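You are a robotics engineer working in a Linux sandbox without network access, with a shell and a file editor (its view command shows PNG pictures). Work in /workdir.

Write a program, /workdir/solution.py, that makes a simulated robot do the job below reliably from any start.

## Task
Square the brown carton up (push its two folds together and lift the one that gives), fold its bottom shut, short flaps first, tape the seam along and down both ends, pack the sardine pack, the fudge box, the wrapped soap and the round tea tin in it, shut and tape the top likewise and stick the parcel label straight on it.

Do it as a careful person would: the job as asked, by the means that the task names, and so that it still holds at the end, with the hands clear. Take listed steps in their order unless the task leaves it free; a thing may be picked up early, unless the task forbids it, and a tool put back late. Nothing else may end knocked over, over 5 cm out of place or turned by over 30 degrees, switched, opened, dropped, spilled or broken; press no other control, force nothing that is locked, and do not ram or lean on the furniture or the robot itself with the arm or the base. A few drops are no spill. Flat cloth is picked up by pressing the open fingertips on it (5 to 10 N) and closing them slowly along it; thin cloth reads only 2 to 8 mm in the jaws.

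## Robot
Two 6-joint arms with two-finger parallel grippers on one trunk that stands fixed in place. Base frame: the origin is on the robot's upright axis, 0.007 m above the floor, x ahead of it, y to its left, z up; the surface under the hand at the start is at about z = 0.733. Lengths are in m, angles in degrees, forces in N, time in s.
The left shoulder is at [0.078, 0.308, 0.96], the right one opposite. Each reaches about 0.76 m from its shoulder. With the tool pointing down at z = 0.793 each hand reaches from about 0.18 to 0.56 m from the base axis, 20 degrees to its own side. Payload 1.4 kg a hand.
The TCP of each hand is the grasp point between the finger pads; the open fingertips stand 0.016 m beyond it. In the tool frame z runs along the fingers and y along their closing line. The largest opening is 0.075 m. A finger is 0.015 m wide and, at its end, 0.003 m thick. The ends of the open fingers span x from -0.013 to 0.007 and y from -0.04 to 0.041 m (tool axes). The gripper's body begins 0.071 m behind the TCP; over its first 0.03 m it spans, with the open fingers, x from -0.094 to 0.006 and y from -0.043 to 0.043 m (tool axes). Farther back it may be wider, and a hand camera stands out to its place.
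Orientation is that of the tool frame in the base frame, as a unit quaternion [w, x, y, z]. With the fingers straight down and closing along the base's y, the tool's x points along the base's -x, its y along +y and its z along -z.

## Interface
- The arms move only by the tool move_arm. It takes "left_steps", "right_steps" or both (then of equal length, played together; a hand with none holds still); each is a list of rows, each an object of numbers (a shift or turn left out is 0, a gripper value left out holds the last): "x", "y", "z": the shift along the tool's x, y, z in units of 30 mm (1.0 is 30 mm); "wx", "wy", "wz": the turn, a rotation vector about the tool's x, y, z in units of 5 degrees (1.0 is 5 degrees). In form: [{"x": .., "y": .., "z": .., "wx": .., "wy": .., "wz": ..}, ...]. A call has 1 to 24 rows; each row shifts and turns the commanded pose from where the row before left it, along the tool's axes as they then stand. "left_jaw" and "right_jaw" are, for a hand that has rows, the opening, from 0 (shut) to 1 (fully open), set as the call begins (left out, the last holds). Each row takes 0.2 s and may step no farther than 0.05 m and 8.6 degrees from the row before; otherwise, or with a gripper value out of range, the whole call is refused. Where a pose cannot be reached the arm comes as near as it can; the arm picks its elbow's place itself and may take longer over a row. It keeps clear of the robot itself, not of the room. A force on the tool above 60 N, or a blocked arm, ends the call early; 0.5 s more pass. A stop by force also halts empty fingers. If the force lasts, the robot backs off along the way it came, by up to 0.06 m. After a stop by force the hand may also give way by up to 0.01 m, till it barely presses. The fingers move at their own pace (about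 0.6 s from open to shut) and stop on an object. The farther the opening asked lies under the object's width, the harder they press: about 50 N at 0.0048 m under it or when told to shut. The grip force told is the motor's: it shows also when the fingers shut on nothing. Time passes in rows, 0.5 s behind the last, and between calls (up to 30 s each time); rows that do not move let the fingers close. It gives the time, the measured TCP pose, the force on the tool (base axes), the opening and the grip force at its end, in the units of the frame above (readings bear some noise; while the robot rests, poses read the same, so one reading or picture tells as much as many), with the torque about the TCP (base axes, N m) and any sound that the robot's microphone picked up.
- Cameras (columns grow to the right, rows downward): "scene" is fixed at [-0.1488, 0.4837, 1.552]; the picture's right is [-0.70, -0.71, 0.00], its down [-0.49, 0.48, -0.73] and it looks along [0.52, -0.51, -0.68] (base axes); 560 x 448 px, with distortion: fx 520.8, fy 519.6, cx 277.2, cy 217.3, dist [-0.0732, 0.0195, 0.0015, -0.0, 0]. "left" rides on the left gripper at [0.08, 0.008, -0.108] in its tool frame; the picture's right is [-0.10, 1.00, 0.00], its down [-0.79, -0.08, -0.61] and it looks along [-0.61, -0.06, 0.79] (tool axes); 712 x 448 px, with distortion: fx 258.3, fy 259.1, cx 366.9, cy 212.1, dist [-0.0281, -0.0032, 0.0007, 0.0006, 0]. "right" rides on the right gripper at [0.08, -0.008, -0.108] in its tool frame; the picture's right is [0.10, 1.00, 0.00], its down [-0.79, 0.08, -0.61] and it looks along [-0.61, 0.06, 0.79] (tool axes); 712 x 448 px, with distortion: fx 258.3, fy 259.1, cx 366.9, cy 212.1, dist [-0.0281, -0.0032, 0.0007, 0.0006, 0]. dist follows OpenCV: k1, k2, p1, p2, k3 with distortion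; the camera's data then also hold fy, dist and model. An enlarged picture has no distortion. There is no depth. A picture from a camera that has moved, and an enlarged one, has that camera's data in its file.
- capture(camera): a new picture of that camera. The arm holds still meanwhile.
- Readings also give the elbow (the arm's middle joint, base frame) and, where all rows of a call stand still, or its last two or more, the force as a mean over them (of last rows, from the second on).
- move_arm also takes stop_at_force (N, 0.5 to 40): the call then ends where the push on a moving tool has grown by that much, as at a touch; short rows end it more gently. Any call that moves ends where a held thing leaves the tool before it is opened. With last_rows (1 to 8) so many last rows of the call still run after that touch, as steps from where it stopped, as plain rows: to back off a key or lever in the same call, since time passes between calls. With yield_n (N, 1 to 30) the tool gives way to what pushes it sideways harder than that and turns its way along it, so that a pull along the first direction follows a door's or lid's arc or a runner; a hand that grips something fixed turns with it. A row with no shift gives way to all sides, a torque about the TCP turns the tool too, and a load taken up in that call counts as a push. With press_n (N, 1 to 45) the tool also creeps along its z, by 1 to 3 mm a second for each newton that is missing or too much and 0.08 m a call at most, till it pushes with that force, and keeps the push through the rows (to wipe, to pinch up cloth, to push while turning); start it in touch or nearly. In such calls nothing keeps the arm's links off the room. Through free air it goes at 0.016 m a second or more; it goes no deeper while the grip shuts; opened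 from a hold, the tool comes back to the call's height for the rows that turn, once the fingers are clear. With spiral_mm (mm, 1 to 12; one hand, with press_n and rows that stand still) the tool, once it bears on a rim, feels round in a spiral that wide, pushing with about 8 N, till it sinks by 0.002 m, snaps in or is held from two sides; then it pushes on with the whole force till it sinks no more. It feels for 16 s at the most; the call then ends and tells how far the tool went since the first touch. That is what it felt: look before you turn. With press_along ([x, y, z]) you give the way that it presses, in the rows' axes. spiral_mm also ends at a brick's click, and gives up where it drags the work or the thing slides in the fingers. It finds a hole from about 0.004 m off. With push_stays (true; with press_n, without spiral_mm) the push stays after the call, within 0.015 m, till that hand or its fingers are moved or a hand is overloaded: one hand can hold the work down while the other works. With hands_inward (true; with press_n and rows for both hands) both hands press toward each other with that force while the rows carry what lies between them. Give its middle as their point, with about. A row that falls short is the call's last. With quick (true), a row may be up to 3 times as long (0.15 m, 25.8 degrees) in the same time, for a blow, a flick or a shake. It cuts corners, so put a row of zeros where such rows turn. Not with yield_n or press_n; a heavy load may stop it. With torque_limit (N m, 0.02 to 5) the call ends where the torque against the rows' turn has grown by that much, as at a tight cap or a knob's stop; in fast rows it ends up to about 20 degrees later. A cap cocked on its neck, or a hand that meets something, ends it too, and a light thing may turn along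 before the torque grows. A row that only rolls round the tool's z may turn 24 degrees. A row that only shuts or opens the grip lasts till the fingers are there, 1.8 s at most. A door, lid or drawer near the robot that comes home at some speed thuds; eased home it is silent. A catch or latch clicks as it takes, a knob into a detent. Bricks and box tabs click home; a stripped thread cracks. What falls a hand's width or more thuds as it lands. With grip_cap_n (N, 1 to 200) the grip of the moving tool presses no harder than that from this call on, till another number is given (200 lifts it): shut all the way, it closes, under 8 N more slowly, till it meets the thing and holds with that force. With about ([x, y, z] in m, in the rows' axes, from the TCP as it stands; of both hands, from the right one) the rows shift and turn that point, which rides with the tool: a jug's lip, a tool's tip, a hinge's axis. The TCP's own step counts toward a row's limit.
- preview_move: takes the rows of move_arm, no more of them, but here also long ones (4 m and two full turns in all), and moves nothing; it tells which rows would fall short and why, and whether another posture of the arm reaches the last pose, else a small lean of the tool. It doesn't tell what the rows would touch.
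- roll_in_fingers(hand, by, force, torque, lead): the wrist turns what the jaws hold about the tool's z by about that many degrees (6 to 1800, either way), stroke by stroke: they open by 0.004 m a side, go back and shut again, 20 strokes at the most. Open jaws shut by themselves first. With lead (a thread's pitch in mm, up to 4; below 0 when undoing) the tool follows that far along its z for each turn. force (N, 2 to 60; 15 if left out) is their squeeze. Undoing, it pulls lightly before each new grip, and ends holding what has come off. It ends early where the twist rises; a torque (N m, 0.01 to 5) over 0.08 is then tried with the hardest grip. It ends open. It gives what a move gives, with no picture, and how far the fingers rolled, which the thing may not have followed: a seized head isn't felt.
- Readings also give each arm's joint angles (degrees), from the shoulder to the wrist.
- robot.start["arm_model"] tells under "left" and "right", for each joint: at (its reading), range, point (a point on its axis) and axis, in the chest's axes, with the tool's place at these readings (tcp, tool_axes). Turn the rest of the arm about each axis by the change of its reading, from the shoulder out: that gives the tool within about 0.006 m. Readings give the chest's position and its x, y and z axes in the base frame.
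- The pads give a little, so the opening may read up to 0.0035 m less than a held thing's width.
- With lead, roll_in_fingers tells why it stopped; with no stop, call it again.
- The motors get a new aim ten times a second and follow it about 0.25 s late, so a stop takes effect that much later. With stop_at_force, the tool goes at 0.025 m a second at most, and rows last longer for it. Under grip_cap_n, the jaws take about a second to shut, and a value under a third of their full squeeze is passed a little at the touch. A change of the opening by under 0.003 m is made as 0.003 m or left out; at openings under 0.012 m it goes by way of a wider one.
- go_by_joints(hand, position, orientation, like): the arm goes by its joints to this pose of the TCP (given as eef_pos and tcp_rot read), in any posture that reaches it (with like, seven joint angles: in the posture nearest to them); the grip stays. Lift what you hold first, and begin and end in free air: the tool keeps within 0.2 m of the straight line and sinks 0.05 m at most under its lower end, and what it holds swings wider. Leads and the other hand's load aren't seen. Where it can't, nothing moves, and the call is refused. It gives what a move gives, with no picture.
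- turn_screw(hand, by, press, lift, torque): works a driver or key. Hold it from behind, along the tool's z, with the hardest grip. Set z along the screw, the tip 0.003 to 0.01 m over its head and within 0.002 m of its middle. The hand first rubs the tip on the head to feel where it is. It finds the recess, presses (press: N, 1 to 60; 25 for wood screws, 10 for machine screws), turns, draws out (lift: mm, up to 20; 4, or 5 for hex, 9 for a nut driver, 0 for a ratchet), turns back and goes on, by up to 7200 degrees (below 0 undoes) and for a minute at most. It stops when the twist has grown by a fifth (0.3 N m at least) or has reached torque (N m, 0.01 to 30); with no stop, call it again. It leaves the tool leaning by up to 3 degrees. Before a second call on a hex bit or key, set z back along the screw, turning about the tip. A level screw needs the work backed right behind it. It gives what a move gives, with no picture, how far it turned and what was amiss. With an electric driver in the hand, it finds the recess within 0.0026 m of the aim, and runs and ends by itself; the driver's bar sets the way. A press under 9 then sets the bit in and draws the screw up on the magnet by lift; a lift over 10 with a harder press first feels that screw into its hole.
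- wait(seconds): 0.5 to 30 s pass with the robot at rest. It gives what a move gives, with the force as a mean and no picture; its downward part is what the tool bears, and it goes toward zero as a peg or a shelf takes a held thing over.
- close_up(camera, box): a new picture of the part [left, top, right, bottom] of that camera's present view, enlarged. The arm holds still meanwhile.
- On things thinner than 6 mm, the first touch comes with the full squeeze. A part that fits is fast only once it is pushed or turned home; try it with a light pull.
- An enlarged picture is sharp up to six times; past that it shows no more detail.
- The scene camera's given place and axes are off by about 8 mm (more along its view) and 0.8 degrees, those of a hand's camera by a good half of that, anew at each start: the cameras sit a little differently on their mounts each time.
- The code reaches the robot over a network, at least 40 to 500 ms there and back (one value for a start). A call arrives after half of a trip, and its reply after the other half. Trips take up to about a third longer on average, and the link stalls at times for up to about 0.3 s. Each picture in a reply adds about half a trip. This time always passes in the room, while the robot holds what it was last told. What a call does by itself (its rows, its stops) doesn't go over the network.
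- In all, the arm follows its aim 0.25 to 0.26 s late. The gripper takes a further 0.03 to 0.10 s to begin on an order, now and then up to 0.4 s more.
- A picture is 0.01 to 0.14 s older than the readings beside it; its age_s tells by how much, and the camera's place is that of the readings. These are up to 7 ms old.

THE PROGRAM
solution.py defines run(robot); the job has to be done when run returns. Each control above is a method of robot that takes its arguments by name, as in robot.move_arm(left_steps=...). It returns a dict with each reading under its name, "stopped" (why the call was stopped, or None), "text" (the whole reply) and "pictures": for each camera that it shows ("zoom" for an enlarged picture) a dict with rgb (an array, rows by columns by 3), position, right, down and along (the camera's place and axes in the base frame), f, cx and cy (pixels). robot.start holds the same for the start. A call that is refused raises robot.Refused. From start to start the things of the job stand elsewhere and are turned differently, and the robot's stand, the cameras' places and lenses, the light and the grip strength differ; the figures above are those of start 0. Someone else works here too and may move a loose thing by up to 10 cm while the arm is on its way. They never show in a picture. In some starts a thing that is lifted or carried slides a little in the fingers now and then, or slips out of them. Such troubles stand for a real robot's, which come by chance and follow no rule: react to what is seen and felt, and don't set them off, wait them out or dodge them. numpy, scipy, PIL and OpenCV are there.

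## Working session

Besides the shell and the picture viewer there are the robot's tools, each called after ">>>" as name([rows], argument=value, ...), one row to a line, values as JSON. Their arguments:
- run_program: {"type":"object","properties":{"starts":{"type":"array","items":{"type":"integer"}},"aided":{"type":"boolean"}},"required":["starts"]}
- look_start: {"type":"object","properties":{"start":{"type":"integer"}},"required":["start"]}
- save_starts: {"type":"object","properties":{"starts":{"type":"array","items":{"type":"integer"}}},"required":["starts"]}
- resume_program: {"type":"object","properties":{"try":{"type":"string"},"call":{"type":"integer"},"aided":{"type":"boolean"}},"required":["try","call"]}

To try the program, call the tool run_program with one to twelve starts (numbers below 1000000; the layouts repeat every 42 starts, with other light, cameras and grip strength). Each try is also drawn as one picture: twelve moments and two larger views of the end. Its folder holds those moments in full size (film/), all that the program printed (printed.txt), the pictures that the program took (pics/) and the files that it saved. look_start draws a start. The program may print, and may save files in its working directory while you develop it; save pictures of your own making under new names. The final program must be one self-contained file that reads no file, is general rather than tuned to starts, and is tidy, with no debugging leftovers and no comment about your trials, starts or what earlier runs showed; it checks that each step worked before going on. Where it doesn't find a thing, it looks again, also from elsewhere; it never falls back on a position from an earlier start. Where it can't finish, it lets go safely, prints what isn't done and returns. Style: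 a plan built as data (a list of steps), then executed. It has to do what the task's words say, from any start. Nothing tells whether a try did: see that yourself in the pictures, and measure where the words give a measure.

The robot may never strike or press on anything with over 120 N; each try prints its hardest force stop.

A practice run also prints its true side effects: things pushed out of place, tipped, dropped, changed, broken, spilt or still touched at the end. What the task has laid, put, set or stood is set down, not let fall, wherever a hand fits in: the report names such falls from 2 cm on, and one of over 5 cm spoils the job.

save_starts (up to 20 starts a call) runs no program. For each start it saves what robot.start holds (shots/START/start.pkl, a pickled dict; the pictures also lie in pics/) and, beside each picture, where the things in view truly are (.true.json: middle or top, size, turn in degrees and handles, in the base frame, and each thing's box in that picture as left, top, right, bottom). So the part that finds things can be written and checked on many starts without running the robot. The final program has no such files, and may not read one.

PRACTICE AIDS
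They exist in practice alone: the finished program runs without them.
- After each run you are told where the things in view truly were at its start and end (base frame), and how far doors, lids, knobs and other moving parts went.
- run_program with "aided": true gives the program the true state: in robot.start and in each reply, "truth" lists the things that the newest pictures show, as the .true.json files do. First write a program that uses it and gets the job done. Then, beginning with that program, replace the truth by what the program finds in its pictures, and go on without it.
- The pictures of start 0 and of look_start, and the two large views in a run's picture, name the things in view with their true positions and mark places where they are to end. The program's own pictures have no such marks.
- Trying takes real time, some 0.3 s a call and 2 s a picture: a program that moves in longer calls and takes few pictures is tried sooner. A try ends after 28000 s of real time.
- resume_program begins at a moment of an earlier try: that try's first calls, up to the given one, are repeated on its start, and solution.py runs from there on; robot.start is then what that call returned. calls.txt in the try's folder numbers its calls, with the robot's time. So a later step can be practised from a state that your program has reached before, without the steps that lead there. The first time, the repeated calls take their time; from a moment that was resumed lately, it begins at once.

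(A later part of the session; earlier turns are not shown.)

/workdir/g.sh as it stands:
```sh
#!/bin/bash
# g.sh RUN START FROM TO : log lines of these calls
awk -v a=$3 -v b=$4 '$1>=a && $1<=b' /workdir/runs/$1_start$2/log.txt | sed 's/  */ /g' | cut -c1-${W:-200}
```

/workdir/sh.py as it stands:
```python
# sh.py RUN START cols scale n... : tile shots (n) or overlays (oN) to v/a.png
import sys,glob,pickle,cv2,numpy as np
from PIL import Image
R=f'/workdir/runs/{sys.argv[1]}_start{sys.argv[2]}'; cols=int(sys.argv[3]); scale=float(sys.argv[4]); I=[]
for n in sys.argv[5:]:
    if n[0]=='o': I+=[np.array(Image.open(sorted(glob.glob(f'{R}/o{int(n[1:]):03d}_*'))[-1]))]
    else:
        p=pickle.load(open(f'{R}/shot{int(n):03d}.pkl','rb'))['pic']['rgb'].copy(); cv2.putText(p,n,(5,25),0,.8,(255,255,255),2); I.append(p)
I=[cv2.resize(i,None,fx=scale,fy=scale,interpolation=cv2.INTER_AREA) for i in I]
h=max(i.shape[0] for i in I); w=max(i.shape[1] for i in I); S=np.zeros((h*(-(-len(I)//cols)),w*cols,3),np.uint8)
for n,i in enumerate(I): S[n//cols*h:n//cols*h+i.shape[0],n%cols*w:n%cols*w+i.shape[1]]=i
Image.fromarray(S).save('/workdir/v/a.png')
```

```bash
cd /workdir; W=200 ./g.sh 128 109 46 126 | cut -c1-200; awk '$1>=84 && $1<=103' runs/128_start109/read.txt; W=200 ./g.sh 128 78 655 700 | cut -c1-200;  awk '$1>=668 && $1<=680' runs/128_start78/read.txt
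```

```text
47 seen tape gun 0.68/0.68 125 [562 -786 29] 35 ERR [0 25 2] 11.5 []
47 seen sardine pack 0.60/0.60 335 [367 62 14] 55 ERR [-3 2 1] -0.3 [-0.02]
47 seen fudge box 0.90/0.90 470 [400 -94 19] 102 ERR [-0 2 0] 0.4 [-0.02]
47 seen wrapped soap 0.66/0.66 342 [506 5 14] -5 ERR [-3 1 1] 0.2 [-0.04]
47 seen tea tin 0.56/0.67 372 [513 -160 20] 33 ERR [-0 2 3] -0 [-0.1]
47 STEP 1 calibrate | sim 98 wall 202 cpu 28
50 seen tape gun 0.53/0.53 301 [562 -803 29] 26 ERR [1 8 2] 3.1 []
50 clear fold 5.99 5.99
50 STEP 2 clear_fold | sim 98 wall 212 cpu 29
53 pick fudge box ((r 0.5))
59 seen fudge box 0.91/0.91 146 [398 -94 19] 102 ERR [-2 2 0] 0.2 [-0.01]
62 gripped fudge box 46 47 6
63 lifted 46 6
66 held fudge box 0.816 103 [1 0 5] [-0 -2 0] (ERR [-0 3 3])
66 put fudge box ((r 0.1)) [425 25 754]
70 down 16 [1 0 2] [0 -0 1]
71 down 0 [1 1 -2] [0 0 -3]
76 seen fudge box 0.89/0.89 146 [424 27 20] 46 ERR [-0 4 2] -0.3 [0]
79 pick wrapped soap ((l 0.3))
84 seen wrapped soap 0.80/0.80 114 [507 7 14] -5 ERR [-2 3 1] -0.3 [-0.04]
89 gripped wrapped soap 49 48 10.9
90 lifted 49 9.8
93 held wrapped soap 0.704 83 [-4 0 -0] [0 1 -0] (ERR [-1 4 2])
93 put wrapped soap ((l 0)) [300 -25 750]
97 down 16 [-0 0 -1] [-0 0 2]
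98 down 0 [4 -4 1] [0 -0 -1]
101 HEARD (thud)
103 seen wrapped soap 0.00/0.02 72 [290 -21 13] -90 ERR [-110 -131 716] -69.1 [-0.04]
107 seen wrapped soap 0.00/0.03 11 [415 77 14] 30 ERR [15 -33 717] 50.9 [-0.02]
110 seen wrapped soap 0.01/0.04 58 [406 43 14] 76 ERR [6 -67 717] -82.5 [0]
113 seen wrapped soap 0.00/0.07 6 [392 36 14] 74 ERR [-8 -74 717] -85 [-0.02]
116 seen wrapped soap 0.00/0.01 122 [260 273 14] 29 ERR [-140 163 717] 50.4 [-0.02]
119 seen wrapped soap 0.00/0.04 13 [372 44 14] 105 ERR [-28 -66 717] -53.5 [-0.02]
122 seen wrapped soap 0.00/0.05 15 [372 44 14] 105 ERR [-28 -66 717] -53.9 [-0.02]
125 seen wrapped soap 0.00/0.04 72 [891 539 14] 73 ERR [491 429 717] -85.7 [-0.03]
125 FAILED lay_handy the wrapped soap is nowhere in sight (lay_handy:177 make_room:188 shift_aside:180 close_look:44 hunt:141)
85 l [499 2 794] q [36 56 65 38 104 28] F [-8 6 1] w 71.9 0 r [336 -508 961] q [-67 29 111 73 22 90] F [1 -4 -2] w 57.3 0
86 l [505 -2 799] q [36 56 64 38 104 28] F [-10 8 1] w 71.9 0 r [336 -508 961] q [-67 29 111 73 22 90] F [0 -4 -2] w 57.3 0
87 l [504 -2 765] q [36 60 65 34 104 28] F [-1 0 3] w 71.9 0 r [336 -508 961] q [-67 29 111 73 22 90] F [1 -4 -2] w 57.3 0
88 l [501 1 759] q [36 60 66 32 104 28] F [1 -2 3] w 71.9 0 r [336 -508 961] q [-67 29 111 73 22 90] F [0 -4 -2] w 57.3 0
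89 l [497 5 758] q [36 60 66 34 104 28] F [0 -2 -1] w 49.0 11 r [336 -508 961] q [-67 29 111 73 22 90] F [1 -4 -2] w 57.3 0
90 l [497 6 820] q [36 55 61 45 104 28] F [1 0 -5] w 49.0 10 r [336 -508 961] q [-67 29 111 73 22 90] F [0 -3 -2] w 57.3 0
94 l [301 -20 813] q [51 28 110 23 76 -37] F [6 -6 -3] w 49.0 10 r [336 -508 961] q [-67 29 111 73 22 90] F [0 -4 -1] w 57.3 0
95 l [301 -20 813] q [51 28 110 23 76 -37] F [6 -6 -4] w 49.0 10 r [336 -508 961] q [-67 29 111 73 22 90] F [1 -5 -2] w 57.3 0
96 l [300 -18 817] q [51 27 110 23 77 -37] F [2 0 -5] w 49.0 10 r [336 -508 961] q [-67 29 111 73 22 90] F [2 -4 -3] w 57.3 0
97 l [301 -21 775] q [52 33 112 15 77 -36] F [2 0 2] w 49.0 10 r [336 -508 961] q [-67 29 111 73 22 90] F [2 -5 -2] w 57.3 0
98 l [297 -17 757] q [51 35 114 12 77 -37] F [-1 1 6] w 49.0 10 r [336 -508 961] q [-67 29 111 73 22 90] F [1 -4 -1] w 57.3 0
99 l [298 -17 757] q [51 35 114 12 77 -37] F [-1 -1 2] w 49.0 10 r [336 -508 961] q [-67 29 111 73 22 90] F [0 -4 -2] w 57.3 0
100 l [297 -18 757] q [51 35 114 12 76 -37] F [0 0 2] w 59.8 0 r [336 -508 961] q [-67 29 111 73 22 90] F [2 -3 -3] w 57.3 0
101 l [302 -21 816] q [51 27 110 23 76 -37] F [0 1 -4] w 59.8 0 r [336 -508 961] q [-67 29 111 73 22 90] F [1 -4 -3] w 57.3 0
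657 seen carton 0.86/0.86 542 [435 -203 52] yaw 119 roll 0 pitch 0 c 89 top [2 1 -3 1] bot [90 90 90 90] ERR [0 -2 0] -0.2 [-1 1 -1 -3 0 0 -0 0 -0]
657 STEP 13 turn_over | sim 1239 wall 1802 cpu 174
663 seen carton 0.86/0.86 543 [435 -203 52] yaw 119 roll 0 pitch 0 c 89 top [2 1 -3 1] bot [90 90 90 90] ERR [0 -2 -0] -0.3 [-1 1 -0 -3 0 0 -0 0 -0]
666 pack sardine pack 3.81
666 offers ((sardine pack 0.609) (fudge box 6.61) (wrapped soap 6.61) (tea tin 6.61))
666 pick sardine pack ((l 0))
670 seen sardine pack 0.73/0.73 145 [346 303 14] 52 ERR [-4 -2 2] 0 [-0.09]
675 HEARD (crack)
675 gripped sardine pack 54 55 8.1
676 lifted 54 7.9
679 held sardine pack 0.607 101 [-1 -0 1] [0 -2 -0] (ERR [-1 -2 0])
679 put sardine pack ((l 0)) [350 0 758]
683 down 16 [2 -1 1] [1 0 2]
684 down 0 [-1 -1 -1] [0 -0 -1]
689 seen sardine pack 0.72/0.72 119 [351 -2 14] 45 ERR [-1 -4 3] 0 [-0.09]
691 pick sardine pack ((r 0.1))
697 seen sardine pack 0.62/0.62 95 [350 -2 15] 45 ERR [-2 -4 3] 0.5 [-0.09]
668 l [351 305 836] q [-9 23 112 49 86 40] F [3 -1 -3] w 75.0 0 r [302 -377 973] q [-57 8 129 75 34 84] F [3 -4 -1] w 0.0 44
671 l [339 300 798] q [-9 27 118 41 86 42] F [1 0 3] w 75.0 0 r [302 -377 973] q [-57 8 129 75 34 84] F [3 -6 -1] w 0.0 44
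672 l [350 303 800] q [-9 27 116 40 86 41] F [1 -2 -3] w 75.0 0 r [302 -377 973] q [-57 8 129 75 34 84] F [3 -4 -1] w 0.0 44
673 l [339 301 764] q [-9 32 119 34 86 41] F [1 0 3] w 75.0 0 r [302 -377 973] q [-57 8 129 75 34 84] F [2 -4 -1] w 0.0 43
674 l [344 302 765] q [-9 32 119 34 86 41] F [-2 -2 -3] w 75.0 0 r [302 -377 973] q [-57 8 129 75 34 84] F [3 -6 -2] w 0.0 44
675 l [344 302 766] q [-9 32 119 34 86 41] F [0 -2 -2] w 54.1 8 r [302 -377 973] q [-57 8 129 75 34 84] F [3 -6 -2] w 0.0 44
676 l [346 302 836] q [-9 22 114 48 86 41] F [0 1 -5] w 54.1 8 r [302 -377 973] q [-57 8 129 75 34 84] F [3 -6 -1] w 0.0 44
680 l [342 -4 822] q [38 42 86 54 81 81] F [-7 7 -2] w 54.1 8 r [302 -377 973] q [-57 8 129 75 34 84] F [2 -6 -2] w 0.0 44
```

```bash
cd /workdir; grep -A1 "crack" runs/*/log.txt | cut -c1-160 | head -40; echo; grep -l "ERR \[[^]]* 7[0-9][0-9]\]" runs/*/log.txt; for g in "sardine pack" "fudge box" "wrapped soap" "tea tin"; do echo $g; grep -h "gripped $g" runs/12[0-9]*/log.txt | awk '{print $NF}' | sort -n | tr '\n' ' '; echo; done
```

```text
runs/084_start3/log.txt:742   HEARD (crack)
runs/084_start3/log.txt-742    gripped fudge box 42 46 8.7
--
runs/108_start23/log.txt:1182   HEARD (crack)
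runs/108_start23/log.txt-1182    lifted 43 16.5
--
runs/108_start30/log.txt:771   HEARD (crack)
runs/108_start30/log.txt-772    gripped fudge box 43 47 7.6
--
runs/110_start23/log.txt:86   HEARD (crack)
runs/110_start23/log.txt-86   call move_arm stopped in row 4 (left hand): the held thing left the tool; the commanded pose is now the measured one ()
--
runs/110_start30/log.txt:83   HEARD (crack)
runs/110_start30/log.txt-83 PROBE fudge box left 48.1>48.1/0.1 47.6>46.4/7.7 47.1>46.4/8.9 46.6>47.3/4.1 46.1>47.0/4.8 45.6>46.0/4.0 45.1>45.8/3.9 44.6>45.6/4.6
--
runs/110_start30/log.txt:186   HEARD (crack)
runs/110_start30/log.txt-186   call move_arm stopped in row 4 (left hand): the held thing left the tool; the commanded pose is now the measured one ()
--
runs/110_start4/log.txt:61   HEARD (crack)
runs/110_start4/log.txt-61 PROBE fudge box left 47.9>48.0/0.0 47.4>47.1/1.3 46.9>45.3/6.1 46.4>46.5/0.0!
--
runs/110_start4/log.txt:174   HEARD (crack)
runs/110_start4/log.txt-174   call move_arm stopped in row 4 (left hand): the held thing left the tool; the commanded pose is now the measured one ()
--
runs/111_start23/log.txt:54   HEARD (crack)
runs/111_start23/log.txt-81 PROBE l  3 41.8/7 41.8/7 ^41.8/7 | 42.5/3 42.5/3 ^42.2/3 | 42.2/4 42.2/4 ^42.2/4 | 42.7/2 42.7/2 ^42.7/2
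--
runs/111_start30/log.txt:77   HEARD (crack)
runs/111_start30/log.txt-81 PROBE l  3 47.0/6 47.0/5 ^46.8/5 | 47.7/2 47.5/2 ^47.5/2 | 46.8/6 46.8/6 ^46.8/6 | 43.9/1 43.5/7! ^43.5/7
--
runs/111_start4/log.txt:181   HEARD (crack)
runs/111_start4/log.txt-202 PROBE l  7 42.8/7 42.8/7 ^42.8/7 | 42.2/7! 42.2/7 ^42.2/7 | 41.8/8 41.8/8 ^41.8/8 | 41.8/6 41.8/6 ^41.8/6
--
runs/128_start78/log.txt:675   HEARD (crack)
runs/128_start78/log.txt-675    gripped sardine pack 54 55 8.1

runs/128_start109/log.txt
sardine pack
7 7.7 8.1 8.1 8.1 8.4 8.5 8.6 8.8 8.9 9.2 10.4 10.8 11.1 11.3 11.7 11.7 11.7 12 12 12.2 12.3 12.7 12.8 13.1 13.4 13.4 13.7 15.2 16 16.2 
fudge box
5.1 5.1 5.4 5.8 5.8 6 6 6.1 6.3 6.4 6.5 6.8 7 7.3 7.4 7.5 7.5 7.8 7.8 7.8 7.9 7.9 8.4 8.4 8.5 8.7 8.7 8.9 8.9 9.1 9.3 9.7 10.2 10.5 10.5 11.1 11.1 11.2 11.4 11.5 11.6 12 12 12.2 12.3 12.6 
wrapped soap
8 9.1 9.6 10 10.3 10.4 10.4 10.4 10.5 10.7 10.9 11.3 11.3 11.4 11.5 11.6 11.7 11.9 11.9 12 12.1 12.1 12.1 12.2 12.2 12.2 12.4 12.4 12.5 12.6 12.7 12.8 13.4 13.7 13.7 13.8 13.8 14 14.3 14.3 14.9 15 15.1 15.2 
tea tin
7.6 7.8 8.1 8.2 8.9 9 9.6 10.1 10.2 10.3 10.7 10.7 10.9 11.2 11.3 11.4 12 12.3 13 13.2 13.4 13.5 13.7 13.9 13.9 14 14 14.1 14.2 14.5 14.5 14.8 15 15.1 15.3 15.3 15.4 15.5 15.6 15.8 16.7 17.2 
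```

```bash
cd /workdir; sed -n 97,104p runs/128_start109/calls.txt | cut -c1-400; python3 - <<'E'
import pickle,numpy as np
for n in (92,93,102,103):
    d=pickle.load(open(f'runs/128_start109/shot{n:03d}.pkl','rb'))
    T=d['T']; print(n, type(T))
    for k,v in (T.items() if isinstance(T,dict) else enumerate(T)):
        if any(s in str(k) for s in ('soap','fudge','sard','tin')): print('   ',k,str(v)[:230])
E
```

```text
97 192.1 s move_arm
98 193.8 s move_arm
99 195.2 s move_arm
100 196.8 s move_arm
101 198.5 s move_arm
102 198.7 s capture
103 199.2 s close_up
104 205.4 s move_arm
92 <class 'dict'>
    sardine pack {'name': 'sardine pack', 'centre': [0.37, 0.06, 0.75], 'size': [0.112, 0.06, 0.029], 'yaw': 55.0, 'tilt': 0, 'foot_top_z': [0.735, 0.765], 'n': 92}
    fudge box {'name': 'fudge box', 'centre': [0.424, 0.023, 0.755], 'size': [0.098, 0.047, 0.039], 'yaw': 47.0, 'tilt': 0, 'foot_top_z': [0.735, 0.774], 'n': 92}
    wrapped soap {'name': 'wrapped soap', 'centre': [0.507, 0.007, 0.809], 'size': [0.078, 0.049, 0.027], 'yaw': 174.0, 'tilt': 1, 'foot_top_z': [0.794, 0.823], 'n': 92}
    round tea tin {'name': 'round tea tin', 'centre': [0.513, -0.162, 0.754], 'size': [0.052, 0.052, 0.038], 'yaw': -92.0, 'tilt': 0, 'foot_top_z': [0.735, 0.773], 'n': 92}
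93 <class 'dict'>
    sardine pack {'name': 'sardine pack', 'centre': [0.37, 0.06, 0.75], 'size': [0.112, 0.06, 0.029], 'yaw': 55.0, 'tilt': 0, 'foot_top_z': [0.735, 0.765], 'n': 93}
    fudge box {'name': 'fudge box', 'centre': [0.424, 0.023, 0.755], 'size': [0.098, 0.047, 0.039], 'yaw': 47.0, 'tilt': 0, 'foot_top_z': [0.735, 0.774], 'n': 93}
    wrapped soap {'name': 'wrapped soap', 'centre': [0.507, 0.007, 0.809], 'size': [0.078, 0.049, 0.027], 'yaw': 174.0, 'tilt': 1, 'foot_top_z': [0.794, 0.823], 'n': 93}
    round tea tin {'name': 'round tea tin', 'centre': [0.513, -0.162, 0.754], 'size': [0.052, 0.052, 0.038], 'yaw': -92.0, 'tilt': 0, 'foot_top_z': [0.735, 0.773], 'n': 93}
102 <class 'dict'>
    sardine pack {'name': 'sardine pack', 'centre': [0.37, 0.06, 0.75], 'size': [0.112, 0.06, 0.029], 'yaw': 55.0, 'tilt': 0, 'foot_top_z': [0.735, 0.765], 'n': 102}
    fudge box {'name': 'fudge box', 'centre': [0.424, 0.023, 0.755], 'size': [0.098, 0.047, 0.039], 'yaw': 47.0, 'tilt': 0, 'foot_top_z': [0.735, 0.774], 'n': 102}
    wrapped soap {'name': 'wrapped soap', 'centre': [0.4, 0.11, 0.034], 'size': [0.078, 0.049, 0.027], 'yaw': -21.0, 'tilt': 90, 'foot_top_z': [-0.005, 0.073], 'n': 102}
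    round tea tin {'name': 'round tea tin', 'centre': [0.513, -0.162, 0.754], 'size': [0.052, 0.052, 0.038], 'yaw': -92.0, 'tilt': 0, 'foot_top_z': [0.735, 0.773], 'n': 102}
103 <class 'dict'>
    sardine pack {'name': 'sardine pack', 'centre': [0.37, 0.06, 0.75], 'size': [0.112, 0.06, 0.029], 'yaw': 55.0, 'tilt': 0, 'foot_top_z': [0.735, 0.765], 'n': 103}
    fudge box {'name': 'fudge box', 'centre': [0.424, 0.023, 0.755], 'size': [0.098, 0.047, 0.039], 'yaw': 47.0, 'tilt': 0, 'foot_top_z': [0.735, 0.774], 'n': 103}
    wrapped soap {'name': 'wrapped soap', 'centre': [0.4, 0.11, 0.034], 'size': [0.078, 0.049, 0.027], 'yaw': -21.0, 'tilt': 90, 'foot_top_z': [-0.005, 0.073], 'n': 103}
    round tea tin {'name': 'round tea tin', 'centre': [0.513, -0.162, 0.754], 'size': [0.052, 0.052, 0.038], 'yaw': -92.0, 'tilt': 0, 'foot_top_z': [0.735, 0.773], 'n': 103}
```

```bash
cd /workdir; python3 sh.py 128 109 3 0.9 7 102 103 2>&1 || python3 sh.py 128 109 3 0.9 6 102 103; grep -n "self.free" p/*.py | cut -c1-260; cat p/survey.py | sed -n 60,142p
```

```text
Traceback (most recent call last):
  File "/workdir/sh.py", line 8, in <module>
    p=pickle.load(open(f'{R}/shot{int(n):03d}.pkl','rb'))['pic']['rgb'].copy(); cv2.putText(p,n,(5,25),0,.8,(255,255,255),2); I.append(p)
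                  ~~~~^^^^^^^^^^^^^^^^^^^^^^^^^^^^^^^^^^
FileNotFoundError: [Errno 2] No such file or directory: '/workdir/runs/128_start109/shot007.pkl'
p/handler.py:174:        outward = unit(np.roll(self.free, -1, 0) - self.free)[:, ::-1] * [1, -1]
p/handler.py:175:        beyond = (centres[..., :2] @ outward.T - (outward * self.free).sum(1)).max((-1, -2))
p/mover.py:171:        spots, costs = self.free_spots(name, thing, keep_off, handy)
p/packer.py:60:                  for spots, costs in [self.free_spots(name, thing, (), 5, other)]]
p/survey.py:14:        self.home, self.free = {}, None
p/survey.py:125:        self.free = cv2.convexHull(feet[feet[:, 2] < self.table + 0.02, :2].astype(np.float32))[:, 0].astype(float)
            def misses(v):
                rows = np.array([S @ offset(trimmed_eye(shot, v), placed(v) @ eye) for S, (shot, eye, _) in zip(scales, measures)])
                return np.r_[v[:-4] / TRIM_SPREAD, (rows / (1 + (rows ** 2).sum(1, keepdims=True) / 12) ** 0.35).ravel()]

            solution = least_squares(misses, np.r_[self.trim, np.zeros(4)], x_scale=np.r_[TRIM_SPREAD, 0.01, 0.01, 0.01, 1], ftol=1e-3)
            self.set_trim(solution.x[:-4], np.linalg.inv(solution.jac[:, :-4].T @ solution.jac[:, :-4]))
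            self.table += solution.x[-2]
            self.things["carton"] = carton = carton._replace(pose=placed(solution.x))
        self.things["leaflet"] = Thing(pose((self.table - first_table) * Z) @ self.things["leaflet"].pose)
        log("trim", mm(self.trim), "table", mm(self.table), "chi", (solution.fun[len(TRIM_SPREAD):].reshape(-1, 6) ** 2).sum(1).round(), len(shots))  #D
        return ((solution.fun[len(TRIM_SPREAD):].reshape(-1, 6) ** 2).sum(1) < 12).sum() / len(shots)

    def overview(self, attempt):
        """Raise both hands, look over the bench, and give the three shots."""
        target = np.array([0.45, (-0.2, -0.35, -0.05)[attempt % 3], self.table])
        for side in SIDES:
            self.lookout(side, target, 0.55, 0.25 - 0.1 * (attempt % 2))
        shots = [self.shoot(camera) for camera in CAMERAS]
        for shot in shots:
            self.greys[shot.camera].append(View(shot.picture, pose(), None).grey)
        return shots

    def calibrate(self, attempt):
        self.set_trim(0 * TRIM_SPREAD, np.diag(TRIM_SPREAD ** 2))
        self.things, self.aim = {}, {side: self.joints(side) for side in SIDES}
        shots = self.overview(attempt)
        views = [self.view(shot) for shot in shots]
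        seen = search("carton", views, stances("carton", self.table), BENCH, self.blockers(), lift=0.008)
        peek("seen", self, "carton", views, seen)  #D
        level, B = stances("carton", self.table)[0], seen.thing.pose
        carton = level._replace(pose=pose(B[:3, 3], rot(Z, heading(B[:3, 0])) @ level.pose[:3, :3]))
        around = corners(shape("carton", carton))
        stand = search_leaflet(views, around[:, 2].min(), around.mean(0), self.blockers())
        peek("seen", self, "leaflet", views, stand)  #D
        if min(seen.score, stand.score) < SEEN:
            raise Failed("the flat carton or its leaflet is not in sight")
        self.table, self.things = around[:, 2].min(), {"carton": carton, "leaflet": stand.thing}
        shots.append(self.shoot("scene", around))
        for side in SIDES:
            rest = self.arms[side].forward(self.aim[side])
            left = self.calibration_poses(side, around.mean(0), 8)
            while left:
                q = left.pop(int(np.argmin(np.linalg.norm(left - self.aim[side], axis=1))))
                self.go(side, self.arms[side].forward(q))
                shots.append(self.shoot(side))
                self.greys[side].append(View(shots[-1].picture, pose(), None).grey)
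            self.go(side, rest)
        shots += [self.shoot("scene", around), self.shoot("left")]
        if self.solve_trim(shots) < 0.75:
            raise Failed("the pictures of the flat carton disagree")
        self.aim = {side: self.aim[side] + self.arms[side].offsets for side in SIDES}
        self.survey([self.view(shot) for shot in shots[:3] + shots[3::2]])

    def survey(self, views):
        """Find all the things, and take the part of the table that they span as the room to work in."""
        self.things["leaflet"] = refit("leaflet", views, self.things["leaflet"], self.blockers("leaflet")).thing
        for name in ("feeder", "tape gun", *GOODS):
            seen = search(name, views[:3] + views[4:-1], stances(name, self.table), BENCH, self.blockers(name))
            seen = refit(name, views, seen.thing, self.blockers(name), spans=(12, 6, 4))
            peek("seen", self, name, views, seen)  #D
            self.things[name] = seen.thing if seen.score > SURE else self.hunt(name, seen)
            for view in views:
                view.shares.clear()
        self.home = dict(self.things)
        feet = corners([solid for solid in self.solids() if solid.colour])
        self.free = cv2.convexHull(feet[feet[:, 2] < self.table + 0.02, :2].astype(np.float32))[:, 0].astype(float)

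    def hunt(self, name, best=None):
        """Look for a thing from one place after another, all over the bench, for a better sighting than the best so far."""
        best = best or Sighting(self.things[name], 0, None, None)
        places = [(0.42, 0.1), (0.45, -0.6), (0.42, -0.25), (0.42, 0.35), (0.15, -0.75), (0.7, -0.1)]
        for x, y in [best.thing.pose[:2, 3]] + sorted(places, key=lambda place: np.linalg.norm(place - best.thing.pose[:2, 3])):
            side = SIDES[int(y < 0)]
            self.lookout(side, np.array([x, y, self.table]), 0.4, -1)
            views = self.look((side, "scene"))
            seen = search(name, views, stances(name, self.table), BENCH, self.blockers(name))
            peek("seen", self, name, views, seen)  #D
            best = max(best, seen, key=lambda s: s.score)
            if best.score > SURE:
                break
        if best.score < SEEN:
            raise Failed(f"the {name} is nowhere in sight")
        return best.thing
```

View /workdir/v/a.png

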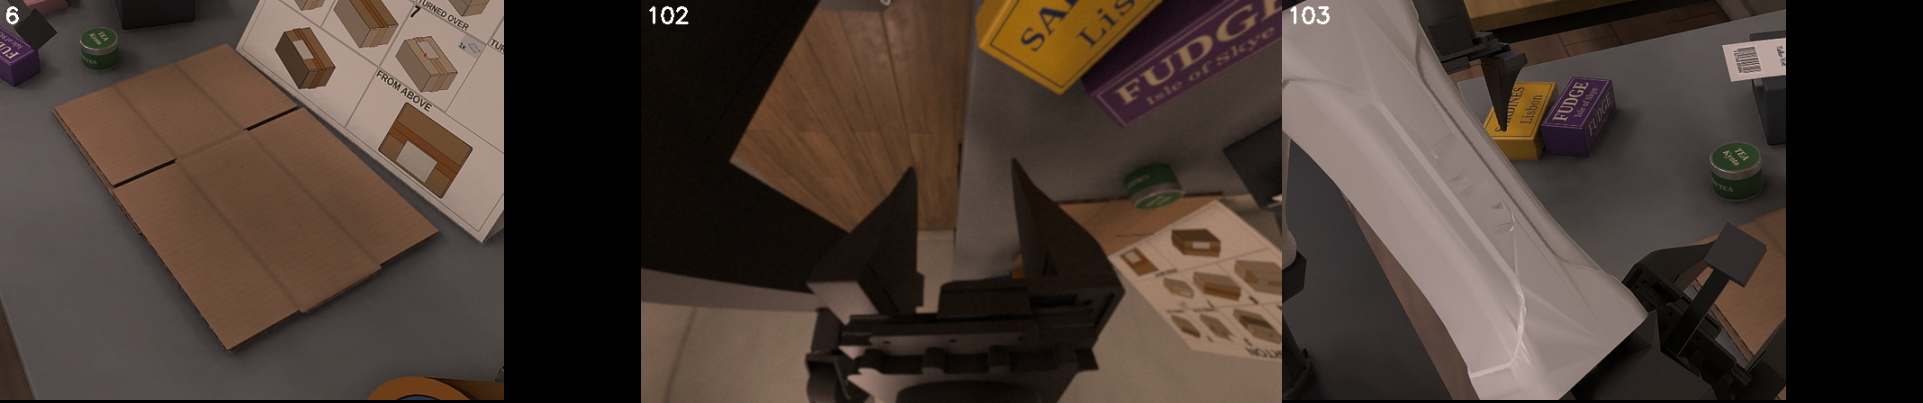

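```bash
cd /workdir; python3 sh.py 128 66 1 0.95 o129 o161 o221; W=200 ./g.sh 128 66 146 221 | cut -c1-150 | grep -v "seen\|opening"; W=200 ./g.sh 128 66 5 46 | cut -c1-150 | grep "seen [lft]"
```

```text
146 nudge [6.71] -1.65 right 0.129 [333 -448] 61
152 table felt (([9 2 4] [1 0 -3]))
154 push -2 [8 2 1] [4 -0 -4]
156 push -2 [6 -9 0] [4 -3 -8]
161 nudge [6.71] 0.281 right 1.01 [324 -382] 85.1
167 table felt (([2 5 4] [0 0 -2]))
168 push 2 [-1 2 -0] [-0 0 0]
169 push 3 [0 -5 -1] [0 -0 0]
170 push 1 [1 -2 1] [-0 -1 1]
171 push 2 [1 -2 1] [-0 -1 2]
172 push 2 [1 -1 0] [0 -0 1]
173 push 2 [1 -1 0] [-0 -1 1]
179 nudge [4.11] -1.09 right 0.481 [347 -411] 71.7
183 table felt (([12 1 6] [3 -1 -6]))
185 push -2 [11 1 0] [11 -2 -11]
190 nudge [3.99] 1.9 right 0.635 [325 -381] 79.7
194 table felt (([3 -3 2] [0 -0 -3]))
195 push 1 [2 -3 -1] [0 -1 -1]
196 push 2 [-8 -2 -2] [-1 -1 -1]
197 push 2 [-8 -1 -2] [-1 -1 -1]
198 push 2 [-10 -2 -1] [-1 -1 -1]
199 push 2 [-8 -1 -1] [-1 -0 -1]
200 push 2 [-7 -0 -2] [-1 -0 -1]
205 nudge [2.6] 0.165 right 0.282 [351 -423] 65.2
210 table felt (([9 1 5] [1 -0 -3]))
212 push 1 [-10 -3 -3] [1 0 0]
214 push -1 [-2 -1 -0] [-0 -1 -0]
216 push -2 [8 -15 1] [9 -6 -13]
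221 nudge [2.15] 2.59 right 0.623 [337 -382] 70.7
221 STEP 3 lay_handy | sim 403 wall 631 cpu 131
5 seen leaflet 0.58/0.73 98 [487 -620 -9] -32
45 seen feeder 0.75/0.75 748 [516 -227 74] -45 ERR [-1 -0 1] -0.6 []
45 seen tape gun 0.56/0.56 1046 [179 -804 28] -13
45 seen fudge box 0.86/0.86 608 [251 -142 18] 159 ERR [0 1 3] -0.6 [-0.03]
45 seen tea tin 0.65/0.69 479 [348 -191 21] 141 ERR [-0 -0 2] -0 [-0.08]
```

View /workdir/v/a.png

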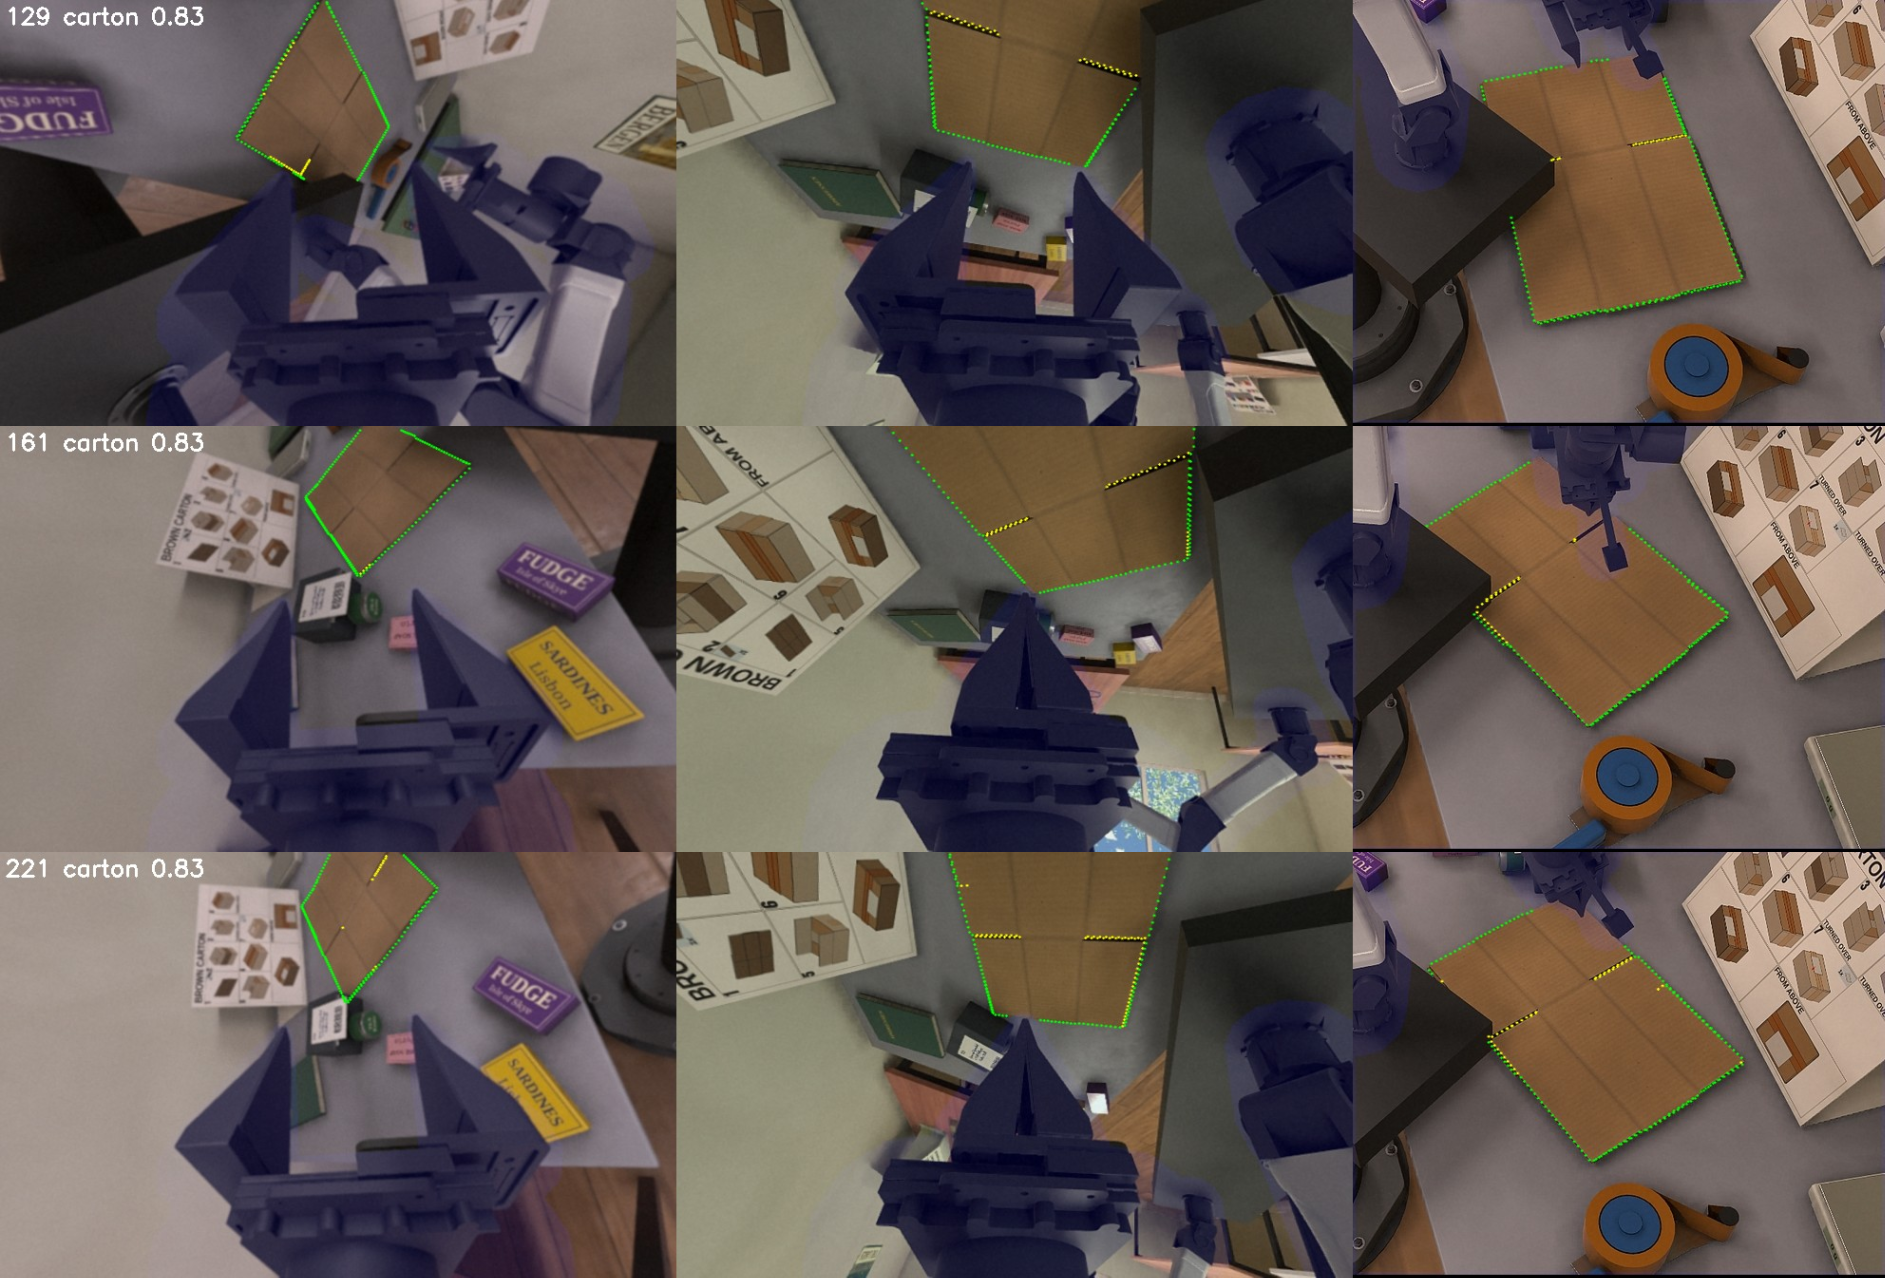

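```bash
cd /workdir; cat p/labeller.py; sed -n 1,40p p/survey.py
```

```text
from packer import *

# ---------------------------------------------------------------- the label

# Where the fingertips take the label, in its frame.
LABEL_HOLD = -0.044 * X


class Labeller(Packer):
    """The left hand lays the label on the carton, and the right one presses it down."""

    def label_way(self, carton, fetch):
        """The left hand's way: to the label's free end and off the feeder, if it is to fetch it;
        then over the carton, down so that the far end meets it first, and out from under the label."""
        skew, flip = grid(range(-25, 26, 5), (0, 180)).T
        grips = tip_at(LABEL_HOLD, rot(Z, skew) @ axes(X, Y) @ rot(Z, flip)) if fetch else inv(self.load["left"].thing.pose)[None]
        which, first, last = grid(range(len(grips)), (5, 12, 20, 28), (23, 29, 36)).T
        grips, top, box = grips[which.astype(int)], seam_frame(carton) @ turn(Z, 180), shape("carton", carton)

        def at(frame, ahead, up, pitch):
            return frame @ pose(LABEL_CREASE + ahead * X + up * Z, rot(Y, pitch)) @ pose(-LABEL_CREASE) @ grips

        feeder, others = self.things["feeder"].pose, self.solids("carton", "feeder") + box
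        stages = [Stage(at(feeder, ahead, up, first), opening, others)
                  for ahead, up, opening in ((-0.06, 0.004, 0.05), (0, -0.001, 0.05), (0.004, 0.02, 0), (-0.015, 0.105, 0)) if fetch]
        stages += [Stage(at(top, ahead, up, pitch), opening, self.solids("carton"), box) for ahead, up, pitch, opening in
                   ((0.008, 0.06, 6, 0), (0.005, 0.026, 6, 0), (0.001, 0.01, last / 2, 0), (0, -0.001, last, 0), (-0.04, 0.016, last, 0.012))]
        return self.choose("left", stages, (grips[:, 1, 2] / 0.4) ** 2 + (first / 25) ** 2 + ((last - 23) / 15) ** 2)

    def check_label(self):
        """See that the left hand has the label, and how that sits in the jaws."""
        label, hand = self.load["left"].thing, self.hand("left")

        def slid(v, frame=hand):
            return Thing(frame @ label.pose @ pose(LABEL_HOLD) @ nudge(v[:6]) @ pose(-LABEL_HOLD), v[6:])

        for attempt in range(2):
            if attempt:
                self.lookout("right", self.point("left"), 0.3, 0.15)
            views = self.look(("right", "scene"), apply(hand @ label.pose, 0.09 * grid((-1, 1), (-1, 1), [0])))
            result = fit(views, lambda v: shape("label", slid(v)), np.r_[np.zeros(6), label.form], [0.005, 0.005, 0.002, 0.02, 0.04, 0.12, 12],
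                         self.blockers("label"), 0.006)
            peek("fit", "label", views, result.eyes, shape("label", slid(result.values)), result.match)  #D
            log("   held label", result.match, result.count, mm(result.values[:3]), np.degrees(result.values[3:6]).round(1), result.values[6])  #D
            if result.match > 0.35:
                return self.hold("left", "label", slid(result.values * [1, 1, 0, 0, 0, 1, 1], pose()), None)
        self.load["left"] = Load()
        raise Failed("the label is not in the jaws")

    def take_label(self, attempt):
        """Pinch the label's free end and peel it off the feeder. The carton is moved first if it is in the way."""
        if self.load["left"].name or "label" in self.things:
            return
        carton = self.watch()
        log("   label way", why(self.label_way(carton, True)))  #D
        if self.label_way(carton, True).cost > FAIR + 1:
            self.shift(carton, *self.work_spots([carton], TAPING, 0.04, (98, 113, 128)), lambda there: 2 * self.label_way(there, True).cost)
        for _ in range(4):
            way = self.label_way(self.carton, True)
            self.make_way(way)
            self.come_to([way], [0.05])
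            if self.close_look("left", "feeder"):
                break
        way = self.label_way(self.carton, True)
        log("   label way", why(way))  #D
        self.come_to([way], [0.05])
        self.creep({"left": blend(*way.poses[:2], np.array([0.6]))}, 0.002, 2, 4, speed=0.06)
        self.creep({"left": way.poses[1]}, 0.002, 3, 4, speed=0.04)
        if self.grip("left", 0) > 0.003:
            raise Failed("the jaws shut on something thicker than the label")
        grip = self.things["feeder"].pose[:3, :3].T @ self.hand("left")[:3, :3]
        grip = tip_at(LABEL_HOLD, rot(Y, -math.degrees(math.asin(abs(grip[0, 1])))) @ grip)
        self.hold("left", "label", Thing(inv(grip), [20]), None)
        self.move({"left": way.poses[2:4]}, 0.03)
        self.check_label()

    def dabs(self, carton, opening, other=None):
        """The right hand's way to press along the label with its fingertips, beginning above its far end."""
        S = seam_frame(carton)
        tilt, flip = grid(range(-40, 41, 5), (0, 180)).T
        turns = S[:3, :3] @ rot(Y, 180 + tilt) @ rot(Z, flip) if opening else ANY_TURN
        poses = [tip_on(spot, turns, Z) for spot in apply(S, np.outer(np.linspace(-0.045, 0.045, 6), X))]
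        stages = [Stage(P, opening, self.solids("carton", "label"), shape("carton", carton)) for P in poses]
        return self.choose("right", [Stage(pose(0.05 * Z) @ poses[0], opening, self.solids(), other=other)] + stages, 5 * (1 + turns[:, 2, 2]))

    def lay_label(self, attempt):
        """Lay the label along the middle of the seam, and let it go once the right fingertips pin it there."""
        if "label" in self.things:
            return
        for _ in range(2):
            way = self.label_way(self.watch(free=["right"]), False)
            self.make_way(way)
            self.come_to([way], [None])
            self.check_label()
        carton = self.watch(free=())
        way = self.label_way(carton, False)
        pin = self.dabs(carton, 0, self.arms["left"].inverse(way.poses[3])[0])
        log("   lay", why(way, pin))  #D
        for goal in way.poses[:4]:
            self.creep({"left": goal}, 0.002, 2, 3, speed=GENTLY)
        self.come_to([pin])
        self.creep({"right": pin.poses[1]}, 0.004, 2, loose={"right": Z}, speed=0.035)
        self.move({"right": pin.poses[1]}, rest=3, push={"right": -8 * Z})
        self.release("left", 0.012)
        self.move({"left": way.poses[4]}, GENTLY)
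        self.step_back("left")
        self.lift_off("right")

    def press_label(self, attempt):
        """Press the label down along its middle and its sides, and see that it lies flat and straight."""
        for opening in (0, 0.046):
            self.step_back("right")
            dabs = self.dabs(self.watch(), opening)
            self.come_to([dabs], [opening])
            for goal in dabs.poses[1:]:
                self.move({"right": pose(0.015 * Z) @ goal}, 0.06)
                self.move({"right": goal}, 0.035)
                self.move({"right": goal}, rest=2, push={"right": -8 * Z})
                self.move({"right": np.array([goal, goal, pose(0.015 * Z) @ goal])}, 0.06)
            self.lift_off("right")
        self.step_back("right")
        wanted = Thing(seam_frame(self.watch()) @ turn(Z, 180), [0])
        views = self.look(around=corners(shape("carton", self.carton)))
        seen = refit("label", views, wanted, self.blockers("carton", "label"), lift=0.002, tilt=1.0, form=[1])
        peek("seen", self, "label", views, seen)  #D
        far, turned = gap(seen.thing.pose, wanted.pose)
        if seen.score < SEEN or far > 0.03 or turned > 7:
            raise Failed("the label does not lie straight on the carton")
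from planner import *

# ---------------------------------------------------------------- finding the things

BENCH = (-0.1, 0.95, -1.0, 0.65)
SEEN, SURE = 0.3, 0.45


class Surveyor(Planner):
    """Finds the things, and uses the flat carton to true up the arms and the cameras."""

    def __init__(self, robot):
        super().__init__(robot)
        self.home, self.free = {}, None

    def blockers(self, *but):
        """All that may hide something from a camera, besides the arms."""
        held = [moved(self.hand(side), shape(load.name, load.thing)) for side, load in self.load.items() if load.name not in (None, *but)]
        return sum(held, TRUNK[:1] + self.solids(*but))

    def look(self, cameras=CAMERAS, around=None):
        return [self.view(self.shoot(camera, around)) for camera in cameras]

    def calibration_poses(self, side, middle, count):
        """Postures that see the flat carton and between them tell most about the arm's trim."""
        poses = viewpoints(side, middle, (0.3, 0.38, 0.46), (40, 52, 64, 78))
        Q, margin = self.arms[side].inverse(poses)
        Q = Q[(margin > 10) & (np.abs(Q[:, 4]) < 1.2) & (poses[:, 2, 3] > self.table + 0.16) & (poses[:, 0, 3] > 0.15)]
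        Q = Q[self.cramp(side, Q, Stage(None, OPEN, self.solids(), other=self.joints(OTHER[side])), 0.05).max(-1) == 0]
        Q = Q[::len(Q) // 150 + 1]
        effects = np.array([trim_effect(Shot(side, None, {side: q}, None), self.trim) / np.repeat([0.002, 0.006], 3)[:, None] for q in Q])
        known, chosen = np.diag(TRIM_SPREAD ** -2), []
        for _ in range(count if len(Q) else 0):
            options = known + np.swapaxes(effects, 1, 2) @ effects
            n = np.argmax(np.linalg.slogdet(options)[1])
            known, effects[n] = options[n], 0
            chosen.append(Q[n])
        return chosen

    def solve_trim(self, shots):
```

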